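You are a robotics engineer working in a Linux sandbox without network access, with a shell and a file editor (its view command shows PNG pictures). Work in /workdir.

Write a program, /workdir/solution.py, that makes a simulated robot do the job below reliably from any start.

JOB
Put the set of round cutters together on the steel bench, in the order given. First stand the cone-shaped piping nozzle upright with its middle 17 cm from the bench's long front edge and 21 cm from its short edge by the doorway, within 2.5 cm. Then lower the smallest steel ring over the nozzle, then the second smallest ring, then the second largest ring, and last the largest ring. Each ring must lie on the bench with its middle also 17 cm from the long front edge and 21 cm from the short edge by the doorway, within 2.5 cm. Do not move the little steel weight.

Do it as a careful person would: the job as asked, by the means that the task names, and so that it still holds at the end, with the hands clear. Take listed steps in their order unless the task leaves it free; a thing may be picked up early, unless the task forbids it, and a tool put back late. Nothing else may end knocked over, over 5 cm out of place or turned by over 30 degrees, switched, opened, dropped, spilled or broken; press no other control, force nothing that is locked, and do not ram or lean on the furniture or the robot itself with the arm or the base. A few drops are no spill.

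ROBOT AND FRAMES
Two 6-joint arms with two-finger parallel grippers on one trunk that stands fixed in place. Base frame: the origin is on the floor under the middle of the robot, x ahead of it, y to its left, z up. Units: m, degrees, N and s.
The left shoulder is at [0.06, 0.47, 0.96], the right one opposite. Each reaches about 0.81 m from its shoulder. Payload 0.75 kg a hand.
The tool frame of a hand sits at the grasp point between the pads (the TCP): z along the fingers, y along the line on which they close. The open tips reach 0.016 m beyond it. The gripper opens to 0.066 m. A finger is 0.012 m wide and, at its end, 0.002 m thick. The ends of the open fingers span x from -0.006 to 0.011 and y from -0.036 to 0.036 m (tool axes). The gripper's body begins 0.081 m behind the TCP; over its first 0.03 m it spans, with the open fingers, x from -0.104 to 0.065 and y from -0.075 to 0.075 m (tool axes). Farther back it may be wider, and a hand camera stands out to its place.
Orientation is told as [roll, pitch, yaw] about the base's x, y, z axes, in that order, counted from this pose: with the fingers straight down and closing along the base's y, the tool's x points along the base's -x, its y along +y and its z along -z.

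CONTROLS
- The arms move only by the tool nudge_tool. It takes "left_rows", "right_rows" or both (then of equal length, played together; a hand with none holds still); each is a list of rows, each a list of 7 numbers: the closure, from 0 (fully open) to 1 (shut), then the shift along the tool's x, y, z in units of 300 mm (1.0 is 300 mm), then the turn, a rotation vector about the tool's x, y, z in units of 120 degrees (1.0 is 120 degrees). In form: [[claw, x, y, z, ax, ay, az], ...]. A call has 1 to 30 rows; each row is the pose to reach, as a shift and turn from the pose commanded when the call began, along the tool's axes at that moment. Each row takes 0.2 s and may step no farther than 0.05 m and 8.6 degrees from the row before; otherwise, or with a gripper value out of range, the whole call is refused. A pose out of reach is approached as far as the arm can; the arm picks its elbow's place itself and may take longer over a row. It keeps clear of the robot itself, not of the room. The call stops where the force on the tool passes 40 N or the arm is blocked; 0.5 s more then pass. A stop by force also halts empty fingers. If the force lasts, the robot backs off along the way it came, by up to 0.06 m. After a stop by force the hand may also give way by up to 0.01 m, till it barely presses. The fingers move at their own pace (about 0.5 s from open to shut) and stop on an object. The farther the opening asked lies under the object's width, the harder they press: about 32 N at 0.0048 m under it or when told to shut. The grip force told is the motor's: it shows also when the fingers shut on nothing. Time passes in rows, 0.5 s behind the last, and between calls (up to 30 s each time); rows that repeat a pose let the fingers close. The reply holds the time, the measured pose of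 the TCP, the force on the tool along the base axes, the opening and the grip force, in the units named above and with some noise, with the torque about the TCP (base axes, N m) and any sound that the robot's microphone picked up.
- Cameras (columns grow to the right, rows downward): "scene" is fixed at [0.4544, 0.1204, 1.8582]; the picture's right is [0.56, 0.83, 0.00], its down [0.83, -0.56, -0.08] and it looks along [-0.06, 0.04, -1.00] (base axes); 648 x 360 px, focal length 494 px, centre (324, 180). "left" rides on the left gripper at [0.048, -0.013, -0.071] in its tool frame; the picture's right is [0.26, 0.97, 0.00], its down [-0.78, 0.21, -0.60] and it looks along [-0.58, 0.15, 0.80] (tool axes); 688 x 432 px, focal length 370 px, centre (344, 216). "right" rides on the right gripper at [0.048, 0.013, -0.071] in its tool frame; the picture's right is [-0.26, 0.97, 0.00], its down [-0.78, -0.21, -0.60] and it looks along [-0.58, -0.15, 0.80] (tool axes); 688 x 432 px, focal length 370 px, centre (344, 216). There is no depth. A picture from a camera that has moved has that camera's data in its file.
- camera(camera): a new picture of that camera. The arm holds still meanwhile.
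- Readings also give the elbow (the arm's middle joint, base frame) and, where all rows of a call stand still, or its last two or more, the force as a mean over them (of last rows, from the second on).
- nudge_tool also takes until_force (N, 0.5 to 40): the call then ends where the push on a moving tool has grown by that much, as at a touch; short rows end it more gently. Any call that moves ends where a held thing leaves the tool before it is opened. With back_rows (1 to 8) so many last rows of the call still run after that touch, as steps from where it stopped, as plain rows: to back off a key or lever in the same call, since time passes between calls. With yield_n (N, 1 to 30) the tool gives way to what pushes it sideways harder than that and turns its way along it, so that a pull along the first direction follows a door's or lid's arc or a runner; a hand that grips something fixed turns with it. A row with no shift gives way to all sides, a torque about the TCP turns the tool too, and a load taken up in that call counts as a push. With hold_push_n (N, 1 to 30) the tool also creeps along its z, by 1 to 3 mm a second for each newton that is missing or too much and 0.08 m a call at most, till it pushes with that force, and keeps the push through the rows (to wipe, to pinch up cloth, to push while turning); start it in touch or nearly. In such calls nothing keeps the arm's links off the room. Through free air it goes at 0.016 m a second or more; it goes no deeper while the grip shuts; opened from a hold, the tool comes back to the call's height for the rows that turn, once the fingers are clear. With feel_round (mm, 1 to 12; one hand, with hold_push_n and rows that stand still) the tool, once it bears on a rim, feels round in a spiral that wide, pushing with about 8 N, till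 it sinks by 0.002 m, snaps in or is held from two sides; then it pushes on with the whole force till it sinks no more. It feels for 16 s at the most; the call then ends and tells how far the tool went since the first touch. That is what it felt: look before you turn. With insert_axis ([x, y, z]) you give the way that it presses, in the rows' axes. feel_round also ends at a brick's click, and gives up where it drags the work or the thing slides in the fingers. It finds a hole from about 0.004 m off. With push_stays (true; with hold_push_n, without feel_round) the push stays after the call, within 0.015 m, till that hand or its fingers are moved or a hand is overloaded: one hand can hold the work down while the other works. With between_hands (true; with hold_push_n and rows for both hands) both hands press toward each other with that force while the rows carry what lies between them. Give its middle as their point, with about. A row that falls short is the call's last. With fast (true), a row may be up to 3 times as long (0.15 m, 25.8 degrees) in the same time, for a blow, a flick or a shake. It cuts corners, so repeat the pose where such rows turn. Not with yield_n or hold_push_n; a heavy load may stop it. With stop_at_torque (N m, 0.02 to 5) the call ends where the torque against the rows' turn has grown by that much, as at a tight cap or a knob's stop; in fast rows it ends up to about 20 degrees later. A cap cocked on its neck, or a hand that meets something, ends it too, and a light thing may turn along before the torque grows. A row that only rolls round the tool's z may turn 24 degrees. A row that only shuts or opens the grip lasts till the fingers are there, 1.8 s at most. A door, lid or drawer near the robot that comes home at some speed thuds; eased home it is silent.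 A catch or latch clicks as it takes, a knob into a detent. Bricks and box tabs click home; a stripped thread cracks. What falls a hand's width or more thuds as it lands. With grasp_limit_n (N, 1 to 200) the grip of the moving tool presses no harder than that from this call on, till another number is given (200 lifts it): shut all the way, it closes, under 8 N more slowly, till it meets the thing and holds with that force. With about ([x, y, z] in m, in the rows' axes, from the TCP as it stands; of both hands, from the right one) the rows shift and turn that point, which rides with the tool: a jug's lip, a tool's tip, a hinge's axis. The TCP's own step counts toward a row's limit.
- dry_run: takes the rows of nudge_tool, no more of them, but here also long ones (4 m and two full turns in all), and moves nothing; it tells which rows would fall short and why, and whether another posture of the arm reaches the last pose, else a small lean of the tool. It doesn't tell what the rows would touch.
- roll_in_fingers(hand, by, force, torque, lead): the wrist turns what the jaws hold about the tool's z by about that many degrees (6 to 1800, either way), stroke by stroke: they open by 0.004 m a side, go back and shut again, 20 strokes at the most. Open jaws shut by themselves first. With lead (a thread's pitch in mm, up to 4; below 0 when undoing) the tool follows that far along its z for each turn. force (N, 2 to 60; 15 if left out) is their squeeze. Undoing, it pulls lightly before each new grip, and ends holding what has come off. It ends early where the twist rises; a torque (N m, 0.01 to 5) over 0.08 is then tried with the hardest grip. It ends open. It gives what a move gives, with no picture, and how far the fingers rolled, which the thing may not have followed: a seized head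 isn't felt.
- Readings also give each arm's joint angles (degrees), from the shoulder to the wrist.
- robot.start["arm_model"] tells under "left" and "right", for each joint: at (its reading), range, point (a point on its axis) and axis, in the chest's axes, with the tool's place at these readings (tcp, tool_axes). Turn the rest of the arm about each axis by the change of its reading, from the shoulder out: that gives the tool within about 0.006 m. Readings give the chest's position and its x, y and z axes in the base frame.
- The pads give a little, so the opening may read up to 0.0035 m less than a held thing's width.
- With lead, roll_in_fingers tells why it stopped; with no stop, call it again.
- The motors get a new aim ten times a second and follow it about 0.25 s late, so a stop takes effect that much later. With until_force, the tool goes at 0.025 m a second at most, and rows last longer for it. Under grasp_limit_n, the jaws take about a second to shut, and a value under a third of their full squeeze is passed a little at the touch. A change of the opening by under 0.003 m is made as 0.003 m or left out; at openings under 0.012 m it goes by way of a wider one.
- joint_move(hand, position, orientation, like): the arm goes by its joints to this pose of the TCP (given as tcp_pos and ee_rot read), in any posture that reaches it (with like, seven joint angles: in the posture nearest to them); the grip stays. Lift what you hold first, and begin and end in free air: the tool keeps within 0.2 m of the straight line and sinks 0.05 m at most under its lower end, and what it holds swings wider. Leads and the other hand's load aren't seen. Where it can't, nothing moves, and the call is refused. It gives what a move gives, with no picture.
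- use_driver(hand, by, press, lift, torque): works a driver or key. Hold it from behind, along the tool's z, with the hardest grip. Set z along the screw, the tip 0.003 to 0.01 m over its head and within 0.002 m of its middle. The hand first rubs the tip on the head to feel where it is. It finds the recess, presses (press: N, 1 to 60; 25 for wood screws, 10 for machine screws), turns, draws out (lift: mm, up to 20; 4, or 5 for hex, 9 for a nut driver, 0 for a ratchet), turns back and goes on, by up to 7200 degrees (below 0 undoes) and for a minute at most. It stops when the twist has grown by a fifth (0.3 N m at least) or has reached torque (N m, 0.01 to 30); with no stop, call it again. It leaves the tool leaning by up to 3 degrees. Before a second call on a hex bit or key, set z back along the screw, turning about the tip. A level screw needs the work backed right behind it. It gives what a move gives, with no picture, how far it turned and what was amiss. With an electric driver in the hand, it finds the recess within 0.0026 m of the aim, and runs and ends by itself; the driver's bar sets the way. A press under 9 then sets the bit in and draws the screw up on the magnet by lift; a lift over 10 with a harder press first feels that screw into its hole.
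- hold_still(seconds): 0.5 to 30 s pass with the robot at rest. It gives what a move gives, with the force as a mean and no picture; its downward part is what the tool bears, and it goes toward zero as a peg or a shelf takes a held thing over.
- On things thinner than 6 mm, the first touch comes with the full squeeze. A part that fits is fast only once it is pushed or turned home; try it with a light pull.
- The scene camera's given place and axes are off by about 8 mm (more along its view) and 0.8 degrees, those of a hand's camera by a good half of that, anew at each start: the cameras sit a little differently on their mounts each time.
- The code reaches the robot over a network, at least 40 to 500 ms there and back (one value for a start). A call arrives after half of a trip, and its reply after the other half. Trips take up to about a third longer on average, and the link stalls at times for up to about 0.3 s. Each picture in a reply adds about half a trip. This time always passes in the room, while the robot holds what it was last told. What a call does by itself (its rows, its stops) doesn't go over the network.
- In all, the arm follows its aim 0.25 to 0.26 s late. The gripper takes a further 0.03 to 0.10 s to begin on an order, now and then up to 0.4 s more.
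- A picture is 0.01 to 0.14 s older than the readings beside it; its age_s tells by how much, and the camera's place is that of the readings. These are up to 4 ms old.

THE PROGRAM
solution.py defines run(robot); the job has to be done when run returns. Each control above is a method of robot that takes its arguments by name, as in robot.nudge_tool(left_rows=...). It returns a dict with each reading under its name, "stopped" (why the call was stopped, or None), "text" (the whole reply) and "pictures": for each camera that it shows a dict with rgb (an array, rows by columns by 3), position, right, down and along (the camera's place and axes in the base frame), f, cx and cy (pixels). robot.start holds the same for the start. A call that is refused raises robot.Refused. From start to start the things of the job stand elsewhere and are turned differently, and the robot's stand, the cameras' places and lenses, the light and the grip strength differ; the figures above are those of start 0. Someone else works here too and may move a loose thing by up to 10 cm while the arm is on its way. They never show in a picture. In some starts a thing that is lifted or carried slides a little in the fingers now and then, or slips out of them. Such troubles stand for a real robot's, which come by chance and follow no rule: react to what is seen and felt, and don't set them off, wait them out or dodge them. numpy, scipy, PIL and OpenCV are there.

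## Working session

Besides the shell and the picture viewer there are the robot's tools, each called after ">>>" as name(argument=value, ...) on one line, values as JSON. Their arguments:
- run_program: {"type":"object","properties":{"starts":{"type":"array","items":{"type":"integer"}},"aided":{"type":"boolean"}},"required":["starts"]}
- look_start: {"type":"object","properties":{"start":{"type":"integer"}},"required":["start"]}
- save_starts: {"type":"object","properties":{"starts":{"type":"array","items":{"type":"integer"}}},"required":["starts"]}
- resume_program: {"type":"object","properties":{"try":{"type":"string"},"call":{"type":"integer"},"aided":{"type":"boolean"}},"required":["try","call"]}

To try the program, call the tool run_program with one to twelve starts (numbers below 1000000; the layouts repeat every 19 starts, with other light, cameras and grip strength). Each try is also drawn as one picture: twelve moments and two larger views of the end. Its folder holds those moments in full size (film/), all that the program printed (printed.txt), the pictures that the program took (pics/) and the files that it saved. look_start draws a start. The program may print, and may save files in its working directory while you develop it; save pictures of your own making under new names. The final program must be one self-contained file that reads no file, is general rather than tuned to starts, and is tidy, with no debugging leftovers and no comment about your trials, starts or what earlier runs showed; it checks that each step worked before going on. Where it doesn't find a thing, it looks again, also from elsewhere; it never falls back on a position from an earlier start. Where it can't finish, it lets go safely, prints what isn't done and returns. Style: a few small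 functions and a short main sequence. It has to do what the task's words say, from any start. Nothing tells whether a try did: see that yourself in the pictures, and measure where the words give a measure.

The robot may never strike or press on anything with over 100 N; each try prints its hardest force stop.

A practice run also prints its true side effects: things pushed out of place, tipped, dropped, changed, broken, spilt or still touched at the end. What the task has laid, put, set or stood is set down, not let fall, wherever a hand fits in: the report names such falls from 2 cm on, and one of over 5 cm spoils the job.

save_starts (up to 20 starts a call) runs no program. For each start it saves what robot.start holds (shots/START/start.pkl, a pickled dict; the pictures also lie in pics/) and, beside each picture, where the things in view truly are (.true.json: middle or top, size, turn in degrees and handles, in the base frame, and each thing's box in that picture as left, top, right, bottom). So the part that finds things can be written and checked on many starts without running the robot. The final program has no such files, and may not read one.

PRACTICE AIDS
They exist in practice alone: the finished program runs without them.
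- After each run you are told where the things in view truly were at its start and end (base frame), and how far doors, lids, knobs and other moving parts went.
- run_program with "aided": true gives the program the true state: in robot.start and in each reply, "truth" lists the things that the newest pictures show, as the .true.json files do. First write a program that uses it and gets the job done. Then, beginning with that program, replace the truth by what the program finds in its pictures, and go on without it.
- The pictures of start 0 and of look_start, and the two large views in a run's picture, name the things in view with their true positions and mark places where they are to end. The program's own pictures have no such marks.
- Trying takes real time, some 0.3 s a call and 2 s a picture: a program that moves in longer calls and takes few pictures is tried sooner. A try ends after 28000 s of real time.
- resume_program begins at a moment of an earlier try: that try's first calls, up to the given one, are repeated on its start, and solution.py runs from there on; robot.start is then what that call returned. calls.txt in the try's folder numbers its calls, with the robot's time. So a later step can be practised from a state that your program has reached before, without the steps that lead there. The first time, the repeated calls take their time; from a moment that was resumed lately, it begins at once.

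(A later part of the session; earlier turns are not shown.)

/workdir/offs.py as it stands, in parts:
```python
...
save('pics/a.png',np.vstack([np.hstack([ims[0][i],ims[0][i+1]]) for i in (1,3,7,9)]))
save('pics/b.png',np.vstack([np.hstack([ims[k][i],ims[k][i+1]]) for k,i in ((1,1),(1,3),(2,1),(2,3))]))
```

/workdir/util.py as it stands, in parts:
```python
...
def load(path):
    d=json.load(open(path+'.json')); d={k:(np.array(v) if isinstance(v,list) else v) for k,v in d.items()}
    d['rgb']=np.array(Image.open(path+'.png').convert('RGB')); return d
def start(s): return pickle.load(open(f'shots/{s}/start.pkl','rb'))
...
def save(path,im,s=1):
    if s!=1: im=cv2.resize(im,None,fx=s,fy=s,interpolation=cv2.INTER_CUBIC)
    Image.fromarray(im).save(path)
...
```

View /workdir/pics/a.png

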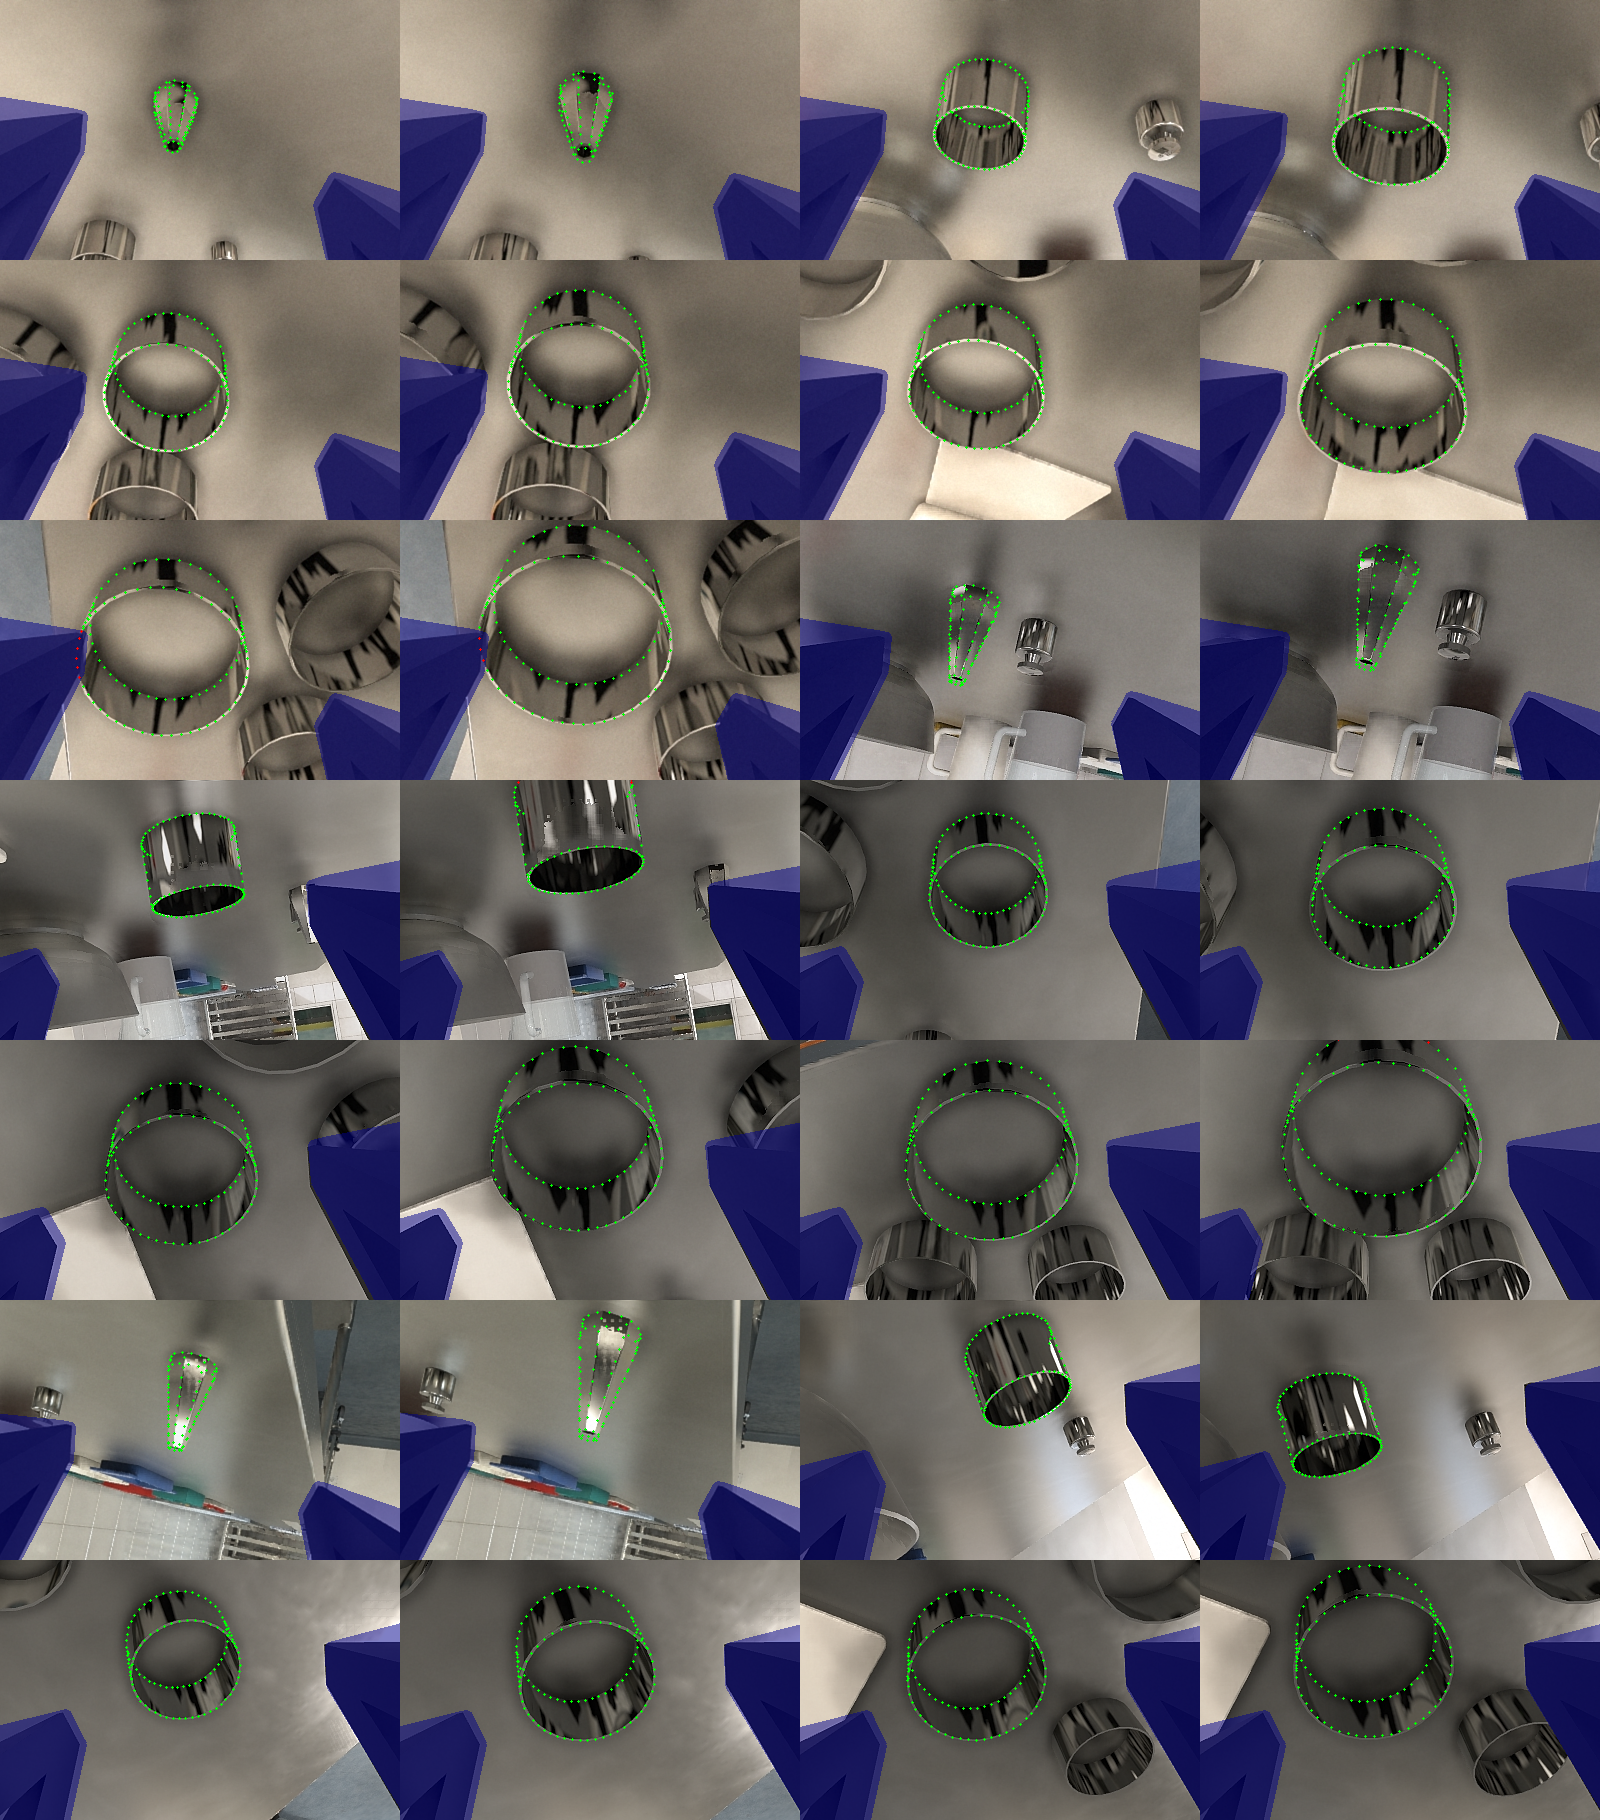

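```bash
cd /workdir && ls -la . src runs && cat src/a_head.py && cat src/b_vision.py
```

```text
.:
total 80
drwxr-xr-x  7 agent agent  4096 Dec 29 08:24 .
drwxr-xr-x 22 root  root   4096 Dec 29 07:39 ..
-rw-r--r--  1 agent agent  3187 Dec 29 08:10 fing.py
-rw-r--r--  1 agent agent  1713 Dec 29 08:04 fing2.py
-rw-r--r--  1 agent agent  1392 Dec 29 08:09 fing3.py
-rw-r--r--  1 agent agent   834 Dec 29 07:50 kin.py
-rw-r--r--  1 agent agent  2782 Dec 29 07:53 lib0.py
-rw-r--r--  1 agent agent  1055 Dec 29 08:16 offs.py
drwxr-xr-x  2 agent agent  4096 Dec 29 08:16 pics
drwxr-xr-x  9 agent agent  4096 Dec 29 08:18 runs
drwxr-xr-x 22 agent agent  4096 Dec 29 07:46 shots
-rw-r--r--  1 agent agent  3151 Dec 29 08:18 solution.py
drwxr-xr-x  2 agent agent  4096 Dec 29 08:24 src
drwxr-xr-x  3 agent agent  4096 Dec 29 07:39 start0
-rw-r--r--  1 agent agent 12629 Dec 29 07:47 truth.txt
-rw-r--r--  1 agent agent  1916 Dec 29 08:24 tv.py
-rw-r--r--  1 agent agent  1346 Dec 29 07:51 util.py

runs:
total 36
drwxr-xr-x 9 agent agent 4096 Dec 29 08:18 .
drwxr-xr-x 7 agent agent 4096 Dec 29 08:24 ..
drwxr-xr-x 3 agent agent 4096 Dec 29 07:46 002_start1
drwxr-xr-x 4 agent agent 4096 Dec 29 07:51 003_start0
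drwxr-xr-x 4 agent agent 4096 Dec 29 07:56 004_start0
drwxr-xr-x 4 agent agent 4096 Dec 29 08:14 005_start0
drwxr-xr-x 4 agent agent 4096 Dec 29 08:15 005_start14
drwxr-xr-x 4 agent agent 4096 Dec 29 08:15 005_start5
drwxr-xr-x 4 agent agent 4096 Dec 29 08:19 006_start0

src:
total 24
drwxr-xr-x 2 agent agent  4096 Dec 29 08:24 .
drwxr-xr-x 7 agent agent  4096 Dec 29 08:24 ..
-rw-r--r-- 1 agent agent  1461 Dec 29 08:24 a_head.py
-rw-r--r-- 1 agent agent 11984 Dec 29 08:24 b_vision.py
"""Stand the piping nozzle at its place on the steel bench and nest the four rings over it."""
import cv2
import numpy as np
from scipy.spatial.transform import Rotation

BENCH_Z = 0.90
FROM_FRONT, FROM_SIDE = 0.17, 0.21
UP = np.array([0.0, 0.0, 1.0])
TOOL_DOWN = np.diag([-1.0, 1.0, -1.0])


def turn(vector):
    return Rotation.from_rotvec(vector).as_matrix()


def turn_between(start, end):
    return Rotation.from_matrix(end @ start.T).as_rotvec()


def unit(vectors):
    return vectors / (np.linalg.norm(vectors, axis=-1, keepdims=True) + 1e-12)


def apart(a, b):
    """Level distance between two places."""
    return float(np.linalg.norm(a[:2] - b[:2]))


class Pose:
    """A place and three axes (the matrix's columns)."""

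    def __init__(self, place, axes=None):
        self.place = np.array(place, float)
        self.axes = np.eye(3) if axes is None else axes

    def __matmul__(self, other):
        return Pose(self.carry(other.place), self.axes @ other.axes)

    def inverse(self):
        return Pose(-self.axes.T @ self.place, self.axes.T)

    def carry(self, points):
        return self.place + np.asarray(points) @ self.axes.T

    def local(self, points):
        return (points - self.place) @ self.axes

    def moved(self, shift, spin=(0, 0, 0)):
        return Pose(self.place + shift, turn(spin) @ self.axes)

    def gap_to(self, other):
        return np.r_[other.place - self.place, turn_between(self.axes, other.axes)]


# ---------------------------------------------------------------- shapes

class Shape:
    """A round thing, given as (radius, height) from its foot up, in mm."""

    def __init__(self, name, profile, wall=0.0, facets=0):
        self.name, self.wall, self.facets = name, wall / 1000, facets
        self.radii, self.levels = np.array(profile, float).T / 1000
        self.radius, self.height = self.radii.max(), self.levels[-1]

    def outside(self, points):
        """How far points lie outside the flank."""
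        flank = np.interp(points[..., 2], self.levels, self.radii)
        return np.hypot(points[..., 0], points[..., 1]) - flank

    def hides(self, points, eye, own=False):
        """Which points the wall hides from the eye."""
        depth = np.linspace(np.maximum(points[:, 2], 0), self.height, 16).T - points[:, 2:]
        rays = (eye - points) / np.maximum(eye[2] - points[:, 2:], 1e-3)
        gaps = self.outside(points[:, None] + depth[..., None] * rays[:, None])
        enters, passes = (-0.1 * self.radii[-1] - 0.001, 0) if own else (0.001, -0.0025)
        through = (gaps[:, -1] < passes) & (own | (gaps[:, 0] < passes))
        return (gaps.min(1) < enters) & ~through & (points[:, 2] < self.height - 0.001)

    def outline(self, eye):
        """Points on the edges seen from the eye, their directions and half widths."""
        sides = self.facets or 48
        angles = np.arange(sides) * 2 * np.pi / sides
        corners = np.c_[np.cos(angles), np.sin(angles), np.zeros(sides)]
        loops = [corners * r + UP * z for r, z in zip(self.radii, self.levels)]
        loops[-1] -= corners * self.wall / 2
        parts = []
        for loop in loops:
            count = max(1, round(np.linalg.norm(loop[1] - loop[0]) / 0.004))
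            parts.append(segments(loop, np.roll(loop, -1, 0), count, self.wall / 2 * (loop is loops[-1])))
        for low, high in zip(loops, loops[1:]):
            facing = (np.cross(np.roll(low, -1, 0) - low, high - low) * (eye - low)).sum(1) > 0
            before = np.roll(facing, 1)
            drawn = facing | before if self.facets else facing != before
            count = max(1, round(np.linalg.norm(high[0] - low[0]) / 0.004))
            parts.append(segments(low[drawn], high[drawn], count))
        edges = np.vstack(parts)
        return edges[~self.hides(edges[:, :3], eye, own=True)]


def segments(starts, ends, count, half_width=0.0):
    """Rows of (point, direction, half width) along straight edges."""
    shares = (np.arange(count) + 0.5) / count
    points = (starts[:, None] + shares[:, None] * (ends - starts)[:, None]).reshape(-1, 3)
    return np.c_[points, np.repeat(unit(ends - starts), count, 0), np.full(len(points), half_width)]


class Fingers:
    """The outline of both fingers in the tool's axes."""
    TIP, HEEL, PALM, BACK_TIP, BACK = np.array(
        [[8.7, 0, 16], [-0.9, 0, 16], [-13.7, 3.4, -20], [8.7, 2.7, 16], [16.25, 17.7, -20]]) / 1000
    SOLID = np.array([[8.7, 0, 16], [-0.9, 0, 16], [8.7, 2.7, 16], [-24, 7, -48], [-24, 27, -48],
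                      [20, 7, -36], [20, 24, -36], [32, 7, -42], [32, 27, -42]]) / 1000

    def __init__(self, opening):
        self.opening = opening

    def both(self, points):
        return [(points + [0, self.opening / 2, 0]) * [1, side, 1] for side in (1, -1)]

    def outline(self, eye):
        parts = []
        for tip, heel, palm, back_tip, back in self.both(
                np.array([self.TIP, self.HEEL, self.PALM, self.BACK_TIP, self.BACK])):
            parts += [segments(tip[None], heel[None], 6),
                      segments(np.array([heel, back_tip]), np.array([palm, back]), 14)]
        return np.vstack(parts)


NOZZLE = Shape('nozzle', [(12, 0), (12, 5), (4, 42)], wall=1.0, facets=8)
RINGS = [Shape(f'{size} mm ring', [(size / 2 - 0.2, 0), (size / 2 - 0.2, 30)], wall=1.2) for size in (44, 54, 64, 74)]
WEIGHT = Shape('weight', [(10, 0), (10, 17), (7, 27)])
BOWL = Shape('bowl', [(45, 0), (78, 38), (85, 76)], wall=2.0)


# ---------------------------------------------------------------- seeing

class View:
    """A picture with its camera, its edges and what hides parts of it."""
    BINS = 12

    def __init__(self, picture, shift=0.0):
        axes = np.array([picture[key] for key in ('right', 'down', 'along')], float).T
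        self.camera = Pose(picture['position'] + shift, Rotation.from_matrix(axes).as_matrix())
        self.focal, self.centre = picture['f'], np.array([picture['cx'], picture['cy']]) - 0.5
        self.rgb = picture['rgb']
        grey = np.sqrt(picture['rgb'].astype(np.float32).mean(2) + 4)
        detail = cv2.GaussianBlur(grey, (0, 0), 0.7) - cv2.GaussianBlur(grey, (0, 0), 3)
        slope = np.dstack([cv2.Sobel(detail, -1, 1, 0), cv2.Sobel(detail, -1, 0, 1)])
        self.slope = slope / (5 * np.percentile(np.linalg.norm(slope, axis=2), 30) + 0.1)
        self.clear = np.ones(grey.shape, np.uint8)
        self.screens, self.spread = [], {}

    def pixels(self, points):
        seen = self.camera.local(points)
        return self.centre + self.focal * seen[..., :2] / np.maximum(seen[..., 2:], 1e-3)

    def block(self, points, margin):
        """Leave out the part of the picture that a convex body covers."""
        hull = cv2.convexHull(np.clip(self.pixels(points), -5000, 5000).astype(np.int32))
        cv2.fillConvexPoly(self.clear, hull, 0)
        cv2.polylines(self.clear, [hull], True, 0, 2 * margin)

    def sample(self, image, pixels):
        return cv2.remap(image, pixels.astype(np.float32), None, cv2.INTER_LINEAR)

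    def edges_near(self, reach):
        """Per edge direction, how strong an edge lies within so many pixels."""
        if reach not in self.spread:
            power = (self.slope ** 2).sum(2)
            maps = []
            for angle in np.arange(self.BINS) * np.pi / self.BINS:
                along = (self.slope @ np.float32([np.cos(angle), np.sin(angle)])) ** 2 / (power + 1e-6)
                strength = cv2.GaussianBlur(along ** 4 * power / (power + 1), (0, 0), 1.0)
                disc = cv2.getStructuringElement(cv2.MORPH_ELLIPSE, (2 * reach + 1,) * 2)
                maps.append(np.where(self.clear, cv2.GaussianBlur(cv2.dilate(strength, disc), (0, 0), 0.3 + reach / 2), 0.3))
            self.spread[reach] = np.pad(np.float32(maps), ((0, 0), (1, 1), (1, 1)), constant_values=0.3)
        return self.spread[reach]

    def trace(self, shape, pose):
        """A shape's edges at a pose: points, pixels, normals, half widths, and which are in sight."""
        edges = shape.outline(pose.local(self.camera.place))
        points, ways = pose.carry(edges[:, :3]), edges[:, 3:6] @ pose.axes.T
        pixels = self.pixels(points)
        normals = unit(self.pixels(points + 1e-4 * ways) - pixels)[:, ::-1] * [1, -1]
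        across = np.cross(ways, pose.axes[:, 2]) * edges[:, 6:]
        widths = np.abs(((self.pixels(points + across) - pixels) * normals).sum(1))
        widths = np.where(edges[:, 6] > 0, np.hypot(widths, 1.0), 0)
        visible = self.sample(self.clear, pixels[None])[0] > 0
        visible &= (np.abs(pixels - self.centre) < self.centre - 3).all(1)
        for other, at in self.screens:
            visible &= ~other.hides(at.local(points), at.local(self.camera.place))
        return points, pixels, normals, widths, visible

    def nearest_edges(self, pixels, normals, widths, reach):
        """For each point, the offset along its normal to the best edge, and that edge's worth."""
        steps = np.arange(-reach, reach + 0.01, 0.25)
        strength = worth = 0
        for side in (-1, 1):
            spots = pixels[:, None] + (steps + side * widths[:, None])[..., None] * normals[:, None]
            slope = self.sample(self.slope, spots)
            along = (slope * normals[:, None]).sum(2) ** 2
            power = (slope ** 2).sum(2) + 1e-9
            strength = strength + (along / power) ** 2 * along ** 0.25
            worth = worth + (along / power) ** 2 * along / (along + 1) / 2
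        best = (strength * (1 - 0.35 * (steps / reach) ** 2)).argmax(1)
        return steps[best], worth[np.arange(len(best)), best]


class Sighting:
    """Where a shape was found, the share of it in sight, and how well edges bear it out."""

    def __init__(self, pose, share=0.0, support=0.0, strain=0.0):
        self.pose, self.share, self.support = pose, share, support
        self.score = (support - 0.3) * np.sqrt(share) - 0.004 * strain


def refine(view, shape, pose, guess, doubt, reaches):
    """Pull a shape's outline onto the picture's edges, held to a guess within its doubt."""
    for reach in reaches:
        points, pixels, normals, widths, visible = view.trace(shape, pose)
        if visible.sum() < 12:
            return Sighting(pose)
        offsets, worth = view.nearest_edges(pixels, normals, widths, reach)
        moves = [np.tile(axis, (len(points), 1)) for axis in np.eye(3)]
        moves += [np.cross(axis, points - pose.place) for axis in np.eye(3)]
        rates = np.array([((view.pixels(points + 1e-5 * move) - pixels) * normals).sum(1) / 1e-5 for move in moves]).T
        step = np.zeros(6)
        for _ in range(4):
            weights = visible * worth / (1 + ((offsets - rates @ step) / (0.3 * reach)) ** 2) / (0.5 + 0.2 * reach) ** 2
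            step = np.linalg.solve(rates.T @ (rates * weights[:, None]) + np.diag(doubt ** -2.0),
                                   rates.T @ (weights * offsets) + pose.gap_to(guess) / doubt ** 2)
        pose = pose.moved(step[:3], step[3:])
    support = (worth * np.exp(-(offsets - rates @ step) ** 2 / 2))[visible].mean()
    return Sighting(pose, visible.mean(), support, ((pose.gap_to(guess) / doubt) ** 2).sum())


def rough_scores(view, shape, guess, changes, reach):
    """How well edges fit the shape for each change (shift, turn) of the guess."""
    points, _, normals, _, visible = view.trace(shape, guess)
    for other, at in view.screens:
        keep = ~other.hides(at.local(points), at.local(view.camera.place))
        points, normals = points[keep], normals[keep]
    every = len(points) // 70 + 1
    arms, normals = points[::every] - guess.place, normals[::every]
    if not len(arms):
        return np.zeros(len(changes))
    bins = np.round(np.arctan2(normals[:, 1], normals[:, 0]) / np.pi * view.BINS).astype(int) % view.BINS
    maps = view.edges_near(reach)
    pixels = view.pixels(guess.place + changes[:, None, :3] + arms @ turn(changes[:, 3:]).transpose(0, 2, 1))
    columns, rows = np.clip(pixels + 1.5, 0, [maps.shape[2] - 1, maps.shape[1] - 1]).astype(int).transpose(2, 0, 1)
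    return maps[bins, rows, columns].mean(1)


def find(view, shape, guess, doubt, tries=8):
    """The best sighting of a shape near a guess; doubt is (x, y, z in m, three turns in degrees)."""
    doubt = np.array(doubt) * [1, 1, 1, *np.radians([1, 1, 1])]
    chance = np.random.default_rng(0)
    scale = np.linalg.norm(guess.place - view.camera.place) / view.focal
    changes = chance.normal(size=(int(np.clip(8 * doubt[0] * doubt[1] / scale ** 2, 1500, 20000)), 6)) * doubt * 1.2
    for reach, keep in ((4, 150), (4, 60), (2, 40)):
        scores = rough_scores(view, shape, guess, changes, reach) - 0.002 * ((changes / doubt) ** 2).sum(1)
        best = changes[np.argsort(-scores)[:keep]]
        jitter = np.minimum(doubt / 2, reach * np.array([scale, scale, 1.5 * scale, 0.007, 0.007, 0.05]))
        changes = np.vstack([best, np.repeat(best, 20, 0) + chance.normal(size=(20 * keep, 6)) * jitter])
    starts = [np.zeros(6)]
    for change in best:
        if len(starts) < tries and all(np.linalg.norm((change - other)[:3]) > 6 * scale for other in starts):
            starts.append(change)
    sightings = [refine(view, shape, guess.moved(start[:3], start[3:]), guess, doubt, (6, 4, 3, 2, 2)) for start in starts]
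    best = max(sightings, key=lambda sighting: sighting.score)
    return refine(view, shape, best.pose, guess, doubt, (3, 2, 2, 1.5, 1.5))
```

```bash
cd /workdir && cat util.py && cat lib0.py && cat tv.py && cat solution.py | tail -80
```

```text
import json,pickle,numpy as np,cv2
from PIL import Image
def load(path):
    d=json.load(open(path+'.json')); d={k:(np.array(v) if isinstance(v,list) else v) for k,v in d.items()}
    d['rgb']=np.array(Image.open(path+'.png').convert('RGB')); return d
def start(s): return pickle.load(open(f'shots/{s}/start.pkl','rb'))
def truth(s):
    T={}
    for c in ['left','right','scene']:
        for o in json.load(open(f'shots/{s}/pics/000_{c}.true.json'))['things']:
            n=o['name']
            if n=='pastry ring': n='r%d'%round(o['size'][0]*1000)
            T[n]=o
    return T
def proj(p,X):
    d=np.asarray(X)-p['position']; z=d@p['along']
    return np.stack([p['cx']+p['f']*(d@p['right'])/z,p['cy']+p['f']*(d@p['down'])/z],-1)
def back(p,uv,z):
    uv=np.asarray(uv,float); r=p['along']+((uv[...,0:1]-p['cx'])*p['right']+(uv[...,1:2]-p['cy'])*p['down'])/p['f']
    return p['position']+r*((z-p['position'][2])/r[...,2:3])
def save(path,im,s=1):
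    if s!=1: im=cv2.resize(im,None,fx=s,fy=s,interpolation=cv2.INTER_CUBIC)
    Image.fromarray(im).save(path)
def top(p,x0,x1,y0,y1,z,res):
    xs=np.arange(x1,x0,-res); ys=np.arange(y1,y0,-res)
    X=np.stack(np.meshgrid(xs,ys,indexing='ij')+(np.full((len(xs),len(ys)),z),),-1)
    uv=(proj(p,X)-0.5).astype(np.float32)
    return cv2.remap(p['rgb'],uv[...,0],uv[...,1],cv2.INTER_CUBIC)
import numpy as np, time, pickle, cv2
from scipy.spatial.transform import Rotation as Rot
R0=np.diag([-1.,1,-1])
def rv(v): return Rot.from_rotvec(v).as_matrix()
def lg(R): return Rot.from_matrix(R).as_rotvec()
def eul(R): return Rot.from_matrix(R@R0).as_euler('xyz',degrees=True)
class Arm:
    def __init__(s,robot,h):
        s.robot,s.h=robot,h; s.r=robot.start; s.m=robot.start['arm_model'][h]
        s.chest=np.array(robot.start['chest position']); s.sh=s.chest+s.m['point'][1]
        s.cp,s.cR=s.pose(); s.claw=0; s.log=[]
    def pose(s): return np.array(s.r[s.h+'_tcp_pos']),Rot.from_euler('xyz',s.r[s.h+'_ee_rot'],degrees=True).as_matrix()@R0
    def q(s): return np.array(s.r[s.h+'_joint angles'])
    def fk(s,q):
        p=np.array(s.m['tcp']);R=np.array(s.m['tool_axes']).T
        for j in range(6,-1,-1):
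            a=np.array(s.m['axis'][j])
            if not a.any(): continue
            T=rv(a/np.linalg.norm(a)*np.radians(q[j]-s.m['at'][j])); o=np.array(s.m['point'][j]); p=o+T@(p-o); R=T@R
        return p+s.chest,Rot.from_matrix(R).as_matrix()
    def ik(s,p,R,q=None):
        q=(s.q() if q is None else q).astype(float).copy()
        for it in range(8):
            p0,Ra=s.fk(q); J=np.zeros((6,7))
            for j in range(7):
                q1=q.copy();q1[j]+=.01;p1,R1=s.fk(q1);J[:,j]=np.r_[p1-p0,lg(R1@Ra.T)]/.01
            q+=np.linalg.lstsq(J,np.r_[p-p0,lg(R@Ra.T)],rcond=1e-6)[0]
        return q
    def aim(s,xy,tilt,roll=0):
        d=np.array(xy[:2])-s.sh[:2]; return Rot.from_euler('xyz',[0,-tilt,np.degrees(np.arctan2(d[1],d[0]))],degrees=True).as_matrix()@R0@rv([0,0,np.radians(roll)])
    def rec(s,tag): s.log.append(dict(tag=tag,cp=s.cp.copy(),cR=s.cR.copy(),r={k:v for k,v in s.r.items() if k not in('pictures','text','arm_model')}))
    def jump(s,p,R):
        s.r=s.robot.joint_move(hand=s.h,position=list(map(float,p)),orientation=list(map(float,eul(R)))); s.cp,s.cR=np.array(p,float),R; s.rec('jump')
    def go(s,p,R=None,claw=None,step=.03,hold=0,**kw):
        R=s.cR if R is None else R
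        if claw is not None: s.claw=claw
        t=s.cR.T@(np.array(p)-s.cp); w=np.degrees(lg(s.cR.T@R))
        n=int(max(1,np.ceil(np.linalg.norm(t)/step),np.ceil(np.linalg.norm(w)/7)))
        rows=[[float(x) for x in (s.claw,*(t/.3*min(1,(i+1)/n)),*(w/120*min(1,(i+1)/n)))] for i in range(n+hold)]
        s.r=s.robot.nudge_tool(**{s.h+'_rows':rows},**kw); s.cp,s.cR=np.array(p,float),R; s.rec('go')
        if s.r['stopped']: print('STOP',s.r['stopped'])
    def pic(s,tag,cam=None):
        r=s.robot.camera(camera=cam or s.h); p=dict(r['pictures'][cam or s.h]); p['tag']=tag; p['pose']=s.pose(); p['hand']=s.h; p['opening']=s.r[s.h+'_opening']; p['truth']=r.get('truth'); p['q']=s.q()
        PICS.append(p); return p
PICS=[]
import sys,time,pickle
from util import *
exec(open('src/a_head.py').read()+open('src/b_vision.py').read())
def draw(view,items,s=2,crop=None):
    im=cv2.resize(view.rgb,None,fx=s,fy=s,interpolation=cv2.INTER_CUBIC)
    im=np.where(cv2.resize(view.clear,None,fx=s,fy=s,interpolation=0)[...,None]>0,im,im//2+np.array([0,0,70],np.uint8))
    for shape,pose in items:
        pts,px,n,w,vis=view.trace(shape,pose)
        for p,v in zip(px,vis): cv2.circle(im,tuple(int(x) for x in (p+.5)*s),1,(0,255,0) if v else (255,0,0),-1)
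    return im
def toolpose(d,h): return Pose(d[h+'_tcp_pos'],Rotation.from_euler('xyz',d[h+'_ee_rot'],degrees=True).as_matrix()@TOOL_DOWN)
def calib(d,h):
    tool=toolpose(d,h); v=View(d['pictures'][h]); s=find(v,Fingers(.066),tool,[.004,.004,.005,.01,.01,.01])
    return tool.axes.T@(tool.place-s.pose.place),s
def handview(p,shift):
    tool=Pose(*p['pose']); v=View(p,tool.axes@shift)
    for f in Fingers(p['opening']).both(Fingers.SOLID): v.block(tool.carry(f),4)
    return v,tool
def shape_of(o): return NOZZLE if 'nozzle' in o['name'] else RINGS[(round(o['size'][0]*1000)-44)//10]
if __name__=='__main__':
    ims=[]
    for s in (0,5,14):
        d=start(s); sh={}
        for h in('left','right'): sh[h],si=calib(d,h); print(s,h,(sh[h]*1000).round(1),round(si.support,2))
        logs,P=pickle.load(open(f'runs/005_start{s}/data.pkl','rb'))
        for p in P[1:]:
            t=time.time(); v,tool=handview(p,sh[p['hand']]); shp=shape_of(p['obj']); g=Pose([*p['obj']['centre'][:2],.9])
            r=find(v,shp,g,[.015,.015,.008,3,3,20 if shp.facets else .01]); e=g.gap_to(r.pose)
            print(s,p['tag'],p['hand'],(e[:3]*1000).round(1),np.degrees(e[3:]).round(1),'share %.2f sup %.2f t %.1f'%(r.share,r.support,time.time()-t))
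            ims.append(draw(v,[(shp,r.pose)],1)[:260,150:550])
    save('pics/a.png',np.vstack([np.hstack(ims[i:i+4]) for i in range(0,28,4)]))
import numpy as np, time, pickle, cv2
from scipy.spatial.transform import Rotation as Rot
R0=np.diag([-1.,1,-1])
def rv(v): return Rot.from_rotvec(v).as_matrix()
def lg(R): return Rot.from_matrix(R).as_rotvec()
def eul(R): return Rot.from_matrix(R@R0).as_euler('xyz',degrees=True)
class Arm:
    def __init__(s,robot,h):
        s.robot,s.h=robot,h; s.r=robot.start; s.m=robot.start['arm_model'][h]
        s.chest=np.array(robot.start['chest position']); s.sh=s.chest+s.m['point'][1]
        s.cp,s.cR=s.pose(); s.claw=0; s.log=[]
    def pose(s): return np.array(s.r[s.h+'_tcp_pos']),Rot.from_euler('xyz',s.r[s.h+'_ee_rot'],degrees=True).as_matrix()@R0
    def q(s): return np.array(s.r[s.h+'_joint angles'])
    def fk(s,q):
        p=np.array(s.m['tcp']);R=np.array(s.m['tool_axes']).T
        for j in range(6,-1,-1):
            a=np.array(s.m['axis'][j])
            if not a.any(): continue
            T=rv(a/np.linalg.norm(a)*np.radians(q[j]-s.m['at'][j])); o=np.array(s.m['point'][j]); p=o+T@(p-o); R=T@R
        return p+s.chest,Rot.from_matrix(R).as_matrix()
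    def ik(s,p,R,q=None):
        q=(s.q() if q is None else q).astype(float).copy()
        for it in range(8):
            p0,Ra=s.fk(q); J=np.zeros((6,7))
            for j in range(7):
                q1=q.copy();q1[j]+=.01;p1,R1=s.fk(q1);J[:,j]=np.r_[p1-p0,lg(R1@Ra.T)]/.01
            q+=np.linalg.lstsq(J,np.r_[p-p0,lg(R@Ra.T)],rcond=1e-6)[0]
        return q
    def aim(s,xy,tilt,roll=0):
        d=np.array(xy[:2])-s.sh[:2]; return Rot.from_euler('xyz',[0,-tilt,np.degrees(np.arctan2(d[1],d[0]))],degrees=True).as_matrix()@R0@rv([0,0,np.radians(roll)])
    def rec(s,tag): s.log.append(dict(tag=tag,cp=s.cp.copy(),cR=s.cR.copy(),r={k:v for k,v in s.r.items() if k not in('pictures','text','arm_model')}))
    def jump(s,p,R):
        s.r=s.robot.joint_move(hand=s.h,position=list(map(float,p)),orientation=list(map(float,eul(R)))); s.cp,s.cR=np.array(p,float),R; s.rec('jump')
    def go(s,p,R=None,claw=None,step=.03,hold=0,**kw):
        R=s.cR if R is None else R
        if claw is not None: s.claw=claw
        t=s.cR.T@(np.array(p)-s.cp); w=np.degrees(lg(s.cR.T@R))
        n=int(max(1,np.ceil(np.linalg.norm(t)/step),np.ceil(np.linalg.norm(w)/7)))
        rows=[[float(x) for x in (s.claw,*(t/.3*min(1,(i+1)/n)),*(w/120*min(1,(i+1)/n)))] for i in range(n+hold)]
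        s.r=s.robot.nudge_tool(**{s.h+'_rows':rows},**kw); s.cp,s.cR=np.array(p,float),R; s.rec('go')
        if s.r['stopped']: print('STOP',s.r['stopped'])
    def pic(s,tag,cam=None):
        r=s.robot.camera(camera=cam or s.h); p=dict(r['pictures'][cam or s.h]); p['tag']=tag; p['pose']=s.pose(); p['hand']=s.h; p['opening']=s.r[s.h+'_opening']; p['truth']=r.get('truth'); p['q']=s.q()
        PICS.append(p); return p
PICS=[]
def run(robot):
    L=Arm(robot,'left'); L.jump(L.cp,L.cR)
    p=np.array([.52,.14,1.3]); L.go(np.array([.42,.22,1.2]),L.aim(p,45)); L.go(p,L.aim(p,90))
    for roll,claw in ((0,0),(0,.9),(90,.9),(90,0),(170,0),(170,.9)):
        L.go(p,L.aim(p,90,roll),claw=claw,hold=3); L.pic('g','scene'); print(L.pose(),L.q())
    pickle.dump(([L.log],PICS),open('data.pkl','wb'))
```

View /workdir/start0/pics/000_scene.png

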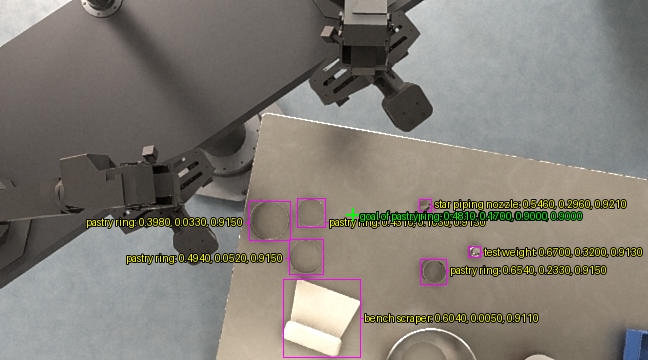

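```bash
cd /workdir && cat > m1.py <<'E'
from util import *
ims=[]
for s in range(20):
    p=start(s)['pictures']['scene']; im=p['rgb'].copy(); 
    im=cv2.resize(im,(648,360)); cv2.putText(im,str(s),(5,20),0,.7,(255,0,0),2); ims.append(im)
    print(s,p['rgb'].shape,np.round(p['position'],2),np.round(p['along'],2),round(p['f']))
save('pics/a.png',np.vstack([np.hstack(ims[i:i+3]) for i in range(0,9,3)]))
save('pics/b.png',np.vstack([np.hstack(ims[i:i+3]) for i in range(9,18,3)]))
E
python3 m1.py; python3 - <<'E'
import sys; sys.path.insert(0,'/workdir')
import os; os.chdir('/workdir')
from util import *
d=start(0); print(d.keys()); print(d['arm_model']['left']); print(d['text'][:1500])
import json; print(json.dumps(json.load(open('shots/0/pics/000_scene.true.json')))[:2500])
E
```

```text
0 (360, 648, 3) [0.45 0.12 1.86] [-0.06  0.04 -1.  ] 494
1 (360, 648, 3) [0.11 0.23 1.78] [ 0.33 -0.15 -0.93] 494
2 (360, 648, 3) [0.04 0.29 1.99] [ 0.35 -0.36 -0.86] 494
3 (360, 648, 3) [0.62 0.06 1.97] [-0.27 -0.07 -0.96] 487
4 (360, 648, 3) [0.47 0.21 2.02] [-0.09 -0.26 -0.96] 494
5 (360, 648, 3) [0.02 0.16 1.95] [ 0.43  0.07 -0.9 ] 483
6 (360, 648, 3) [0.12 0.17 1.94] [ 0.21  0.04 -0.98] 413
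7 (360, 648, 3) [0.32 0.31 1.83] [ 0.07 -0.26 -0.96] 494
8 (360, 648, 3) [0.55 0.29 1.82] [-0.26 -0.17 -0.95] 380
9 (360, 648, 3) [ 0.62 -0.06  1.92] [-0.27  0.09 -0.96] 368
10 (360, 648, 3) [0.18 0.12 1.96] [ 0.26  0.01 -0.96] 494
11 (360, 648, 3) [0.6  0.14 1.83] [-0.25 -0.02 -0.97] 386
12 (360, 648, 3) [0.13 0.11 1.93] [ 0.32 -0.06 -0.95] 494
13 (360, 648, 3) [-0.11 -0.13  2.24] [ 0.3   0.11 -0.95] 494
14 (360, 648, 3) [0.54 0.32 2.04] [-0.11 -0.31 -0.94] 494
15 (360, 648, 3) [0.76 0.14 1.96] [-0.34 -0.06 -0.94] 481
16 (360, 648, 3) [ 0.2  -0.05  1.8 ] [ 0.24  0.28 -0.93] 400
17 (360, 648, 3) [0.4  0.2  1.86] [ 0.   -0.12 -0.99] 494
18 (360, 648, 3) [0.51 0.27 1.84] [-0.11 -0.18 -0.98] 395
19 (360, 648, 3) [-0.03  0.48  1.92] [ 0.42 -0.19 -0.89] 431
dict_keys(['stopped', 'text', 'clock', 'left_tcp_pos', 'left_ee_rot', 'left_wrist_force', 'left_wrist_torque', 'left_opening', 'left_grasp_force', 'left_joint angles', 'left_elbow', 'right_tcp_pos', 'right_ee_rot', 'right_wrist_force', 'right_wrist_torque', 'right_opening', 'right_grasp_force', 'right_joint angles', 'right_elbow', 'chest position', 'chest axes', 'pictures', 'arm_model'])
{'at': [37.11, -5.16, 0.0, 77.22, 0.0, 108.36, 36.98], 'range': [[-175.0, 175.0], [-104.0, 70.0], [0.0, 0.0], [2.0, 178.0], [-175.0, 175.0], [-105.0, 126.0], [-175.0, 175.0]], 'point': [[0.06, 0.47, -0.048], [0.06, 0.47, 0.0], [0.06, 0.47, 0.0], [0.0858, 0.4505, 0.3041], [0.2375, 0.3357, 0.3657], [0.3134, 0.2783, 0.3965], [0.3128, 0.2788, 0.2918]], 'axis': [[0.0, 0.0, -1.0], [0.6033, 0.7975, 0.0], [0.0, 0.0, 0.0], [0.6033, 0.7975, 0.0], [-0.7587, 0.574, -0.308], [0.6033, 0.7975, -0.0001], [0.006, -0.0044, 1.0]], 'slides': [False, False, False, False, False, False, False], 'tcp': [0.3123, 0.2792, 0.1968], 'tool_axes': [[-1.0, 0.0014, 0.0052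], [0.0015, 1.0, 0.0044], [-0.0052, 0.0044, -1.0]]}
clock: 0.0
left_tcp_pos: [0.3122, 0.279, 1.1566]
left_ee_rot: [0.3, 0.3, -0.1]
left_wrist_force: [0.2, -0.3, 1.1]
left_wrist_torque: [0.07, 0.08, 0.01]
left_opening: 0.066
left_grasp_force: 0.1
left_joint angles: [37.1, -5.2, 0.0, 77.2, 0.0, 108.4, 37.0]
left_elbow: [0.0861, 0.4499, 1.264]
right_tcp_pos: [0.2881, -0.0368, 1.0918]
right_ee_rot: [-0.7, 0.3, 0.1]
right_wrist_force: [0.8, 1.7, 1.7]
right_wrist_torque: [-0.04, 0.01, 0.0]
right_opening: 0.066
right_grasp_force: 0.0
right_joint angles: [62.2, 33.4, 0.0, 34.2, 0.0, 113.1, 62.1]
right_elbow: [0.16, -0.2802, 1.177]
chest position: [-0.0, 0.0, 0.96]
chest axes: [[1.0, 0.0, 0.0], [0.0, 1.0, 0.0], [0.0, 0.0, 1.0]]
{"time_s": 0.0, "things": [{"name": "star piping nozzle", "centre": [0.546, 0.296, 0.921], "size": [0.024, 0.024, 0.042], "yaw": -176.0, "tilt": 0, "foot_top_z": [0.9, 0.942], "box": [419, 199, 431, 211]}, {"name": "main bench", "top": [1.039, 0.403, 0.9], "size": [0.76, 1.48], "yaw": -45.0}, {"name": "pastry ring", "centre": [0.654, 0.233, 0.915], "size": [0.044, 0.042, 0.03], "yaw": 44.0, "tilt": 0, "foot_top_z": [0.9, 0.93], "box": [420, 259, 446, 284]}, {"name": "pastry ring", "centre": [0.431, 0.106, 0.915], "size": [0.054, 0.051, 0.03], "yaw": -43.0, "tilt": 0, "foot_top_z": [0.9, 0.93], "box": [297, 198, 325, 227]}, {"name": "pastry ring", "centre": [0.494, 0.052, 0.915], "size": [0.064, 0.061, 0.03], "yaw": 42.0, "tilt": 0, "foot_top_z": [0.9, 0.93], "box": [289, 239, 323, 274]}, {"name": "pastry ring", "centre": [0.398, 0.033, 0.915], "size": [0.074, 0.07, 0.03], "yaw": -45.0, "tilt": 0, "foot_top_z": [0.9, 0.93], "box": [249, 201, 290, 240]}, {"name": "bench scraper", "centre": [0.604, 0.005, 0.911], "size": [0.112, 0.128, 0.022], "yaw": -55.0, "tilt":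 0, "foot_top_z": [0.9, 0.922], "box": [283, 279, 360, 357]}, {"name": "test weight", "centre": [0.67, 0.32, 0.913], "size": [0.02, 0.02, 0.027], "yaw": -45.0, "tilt": 0, "foot_top_z": [0.9, 0.927], "box": [468, 246, 480, 257]}]}
```

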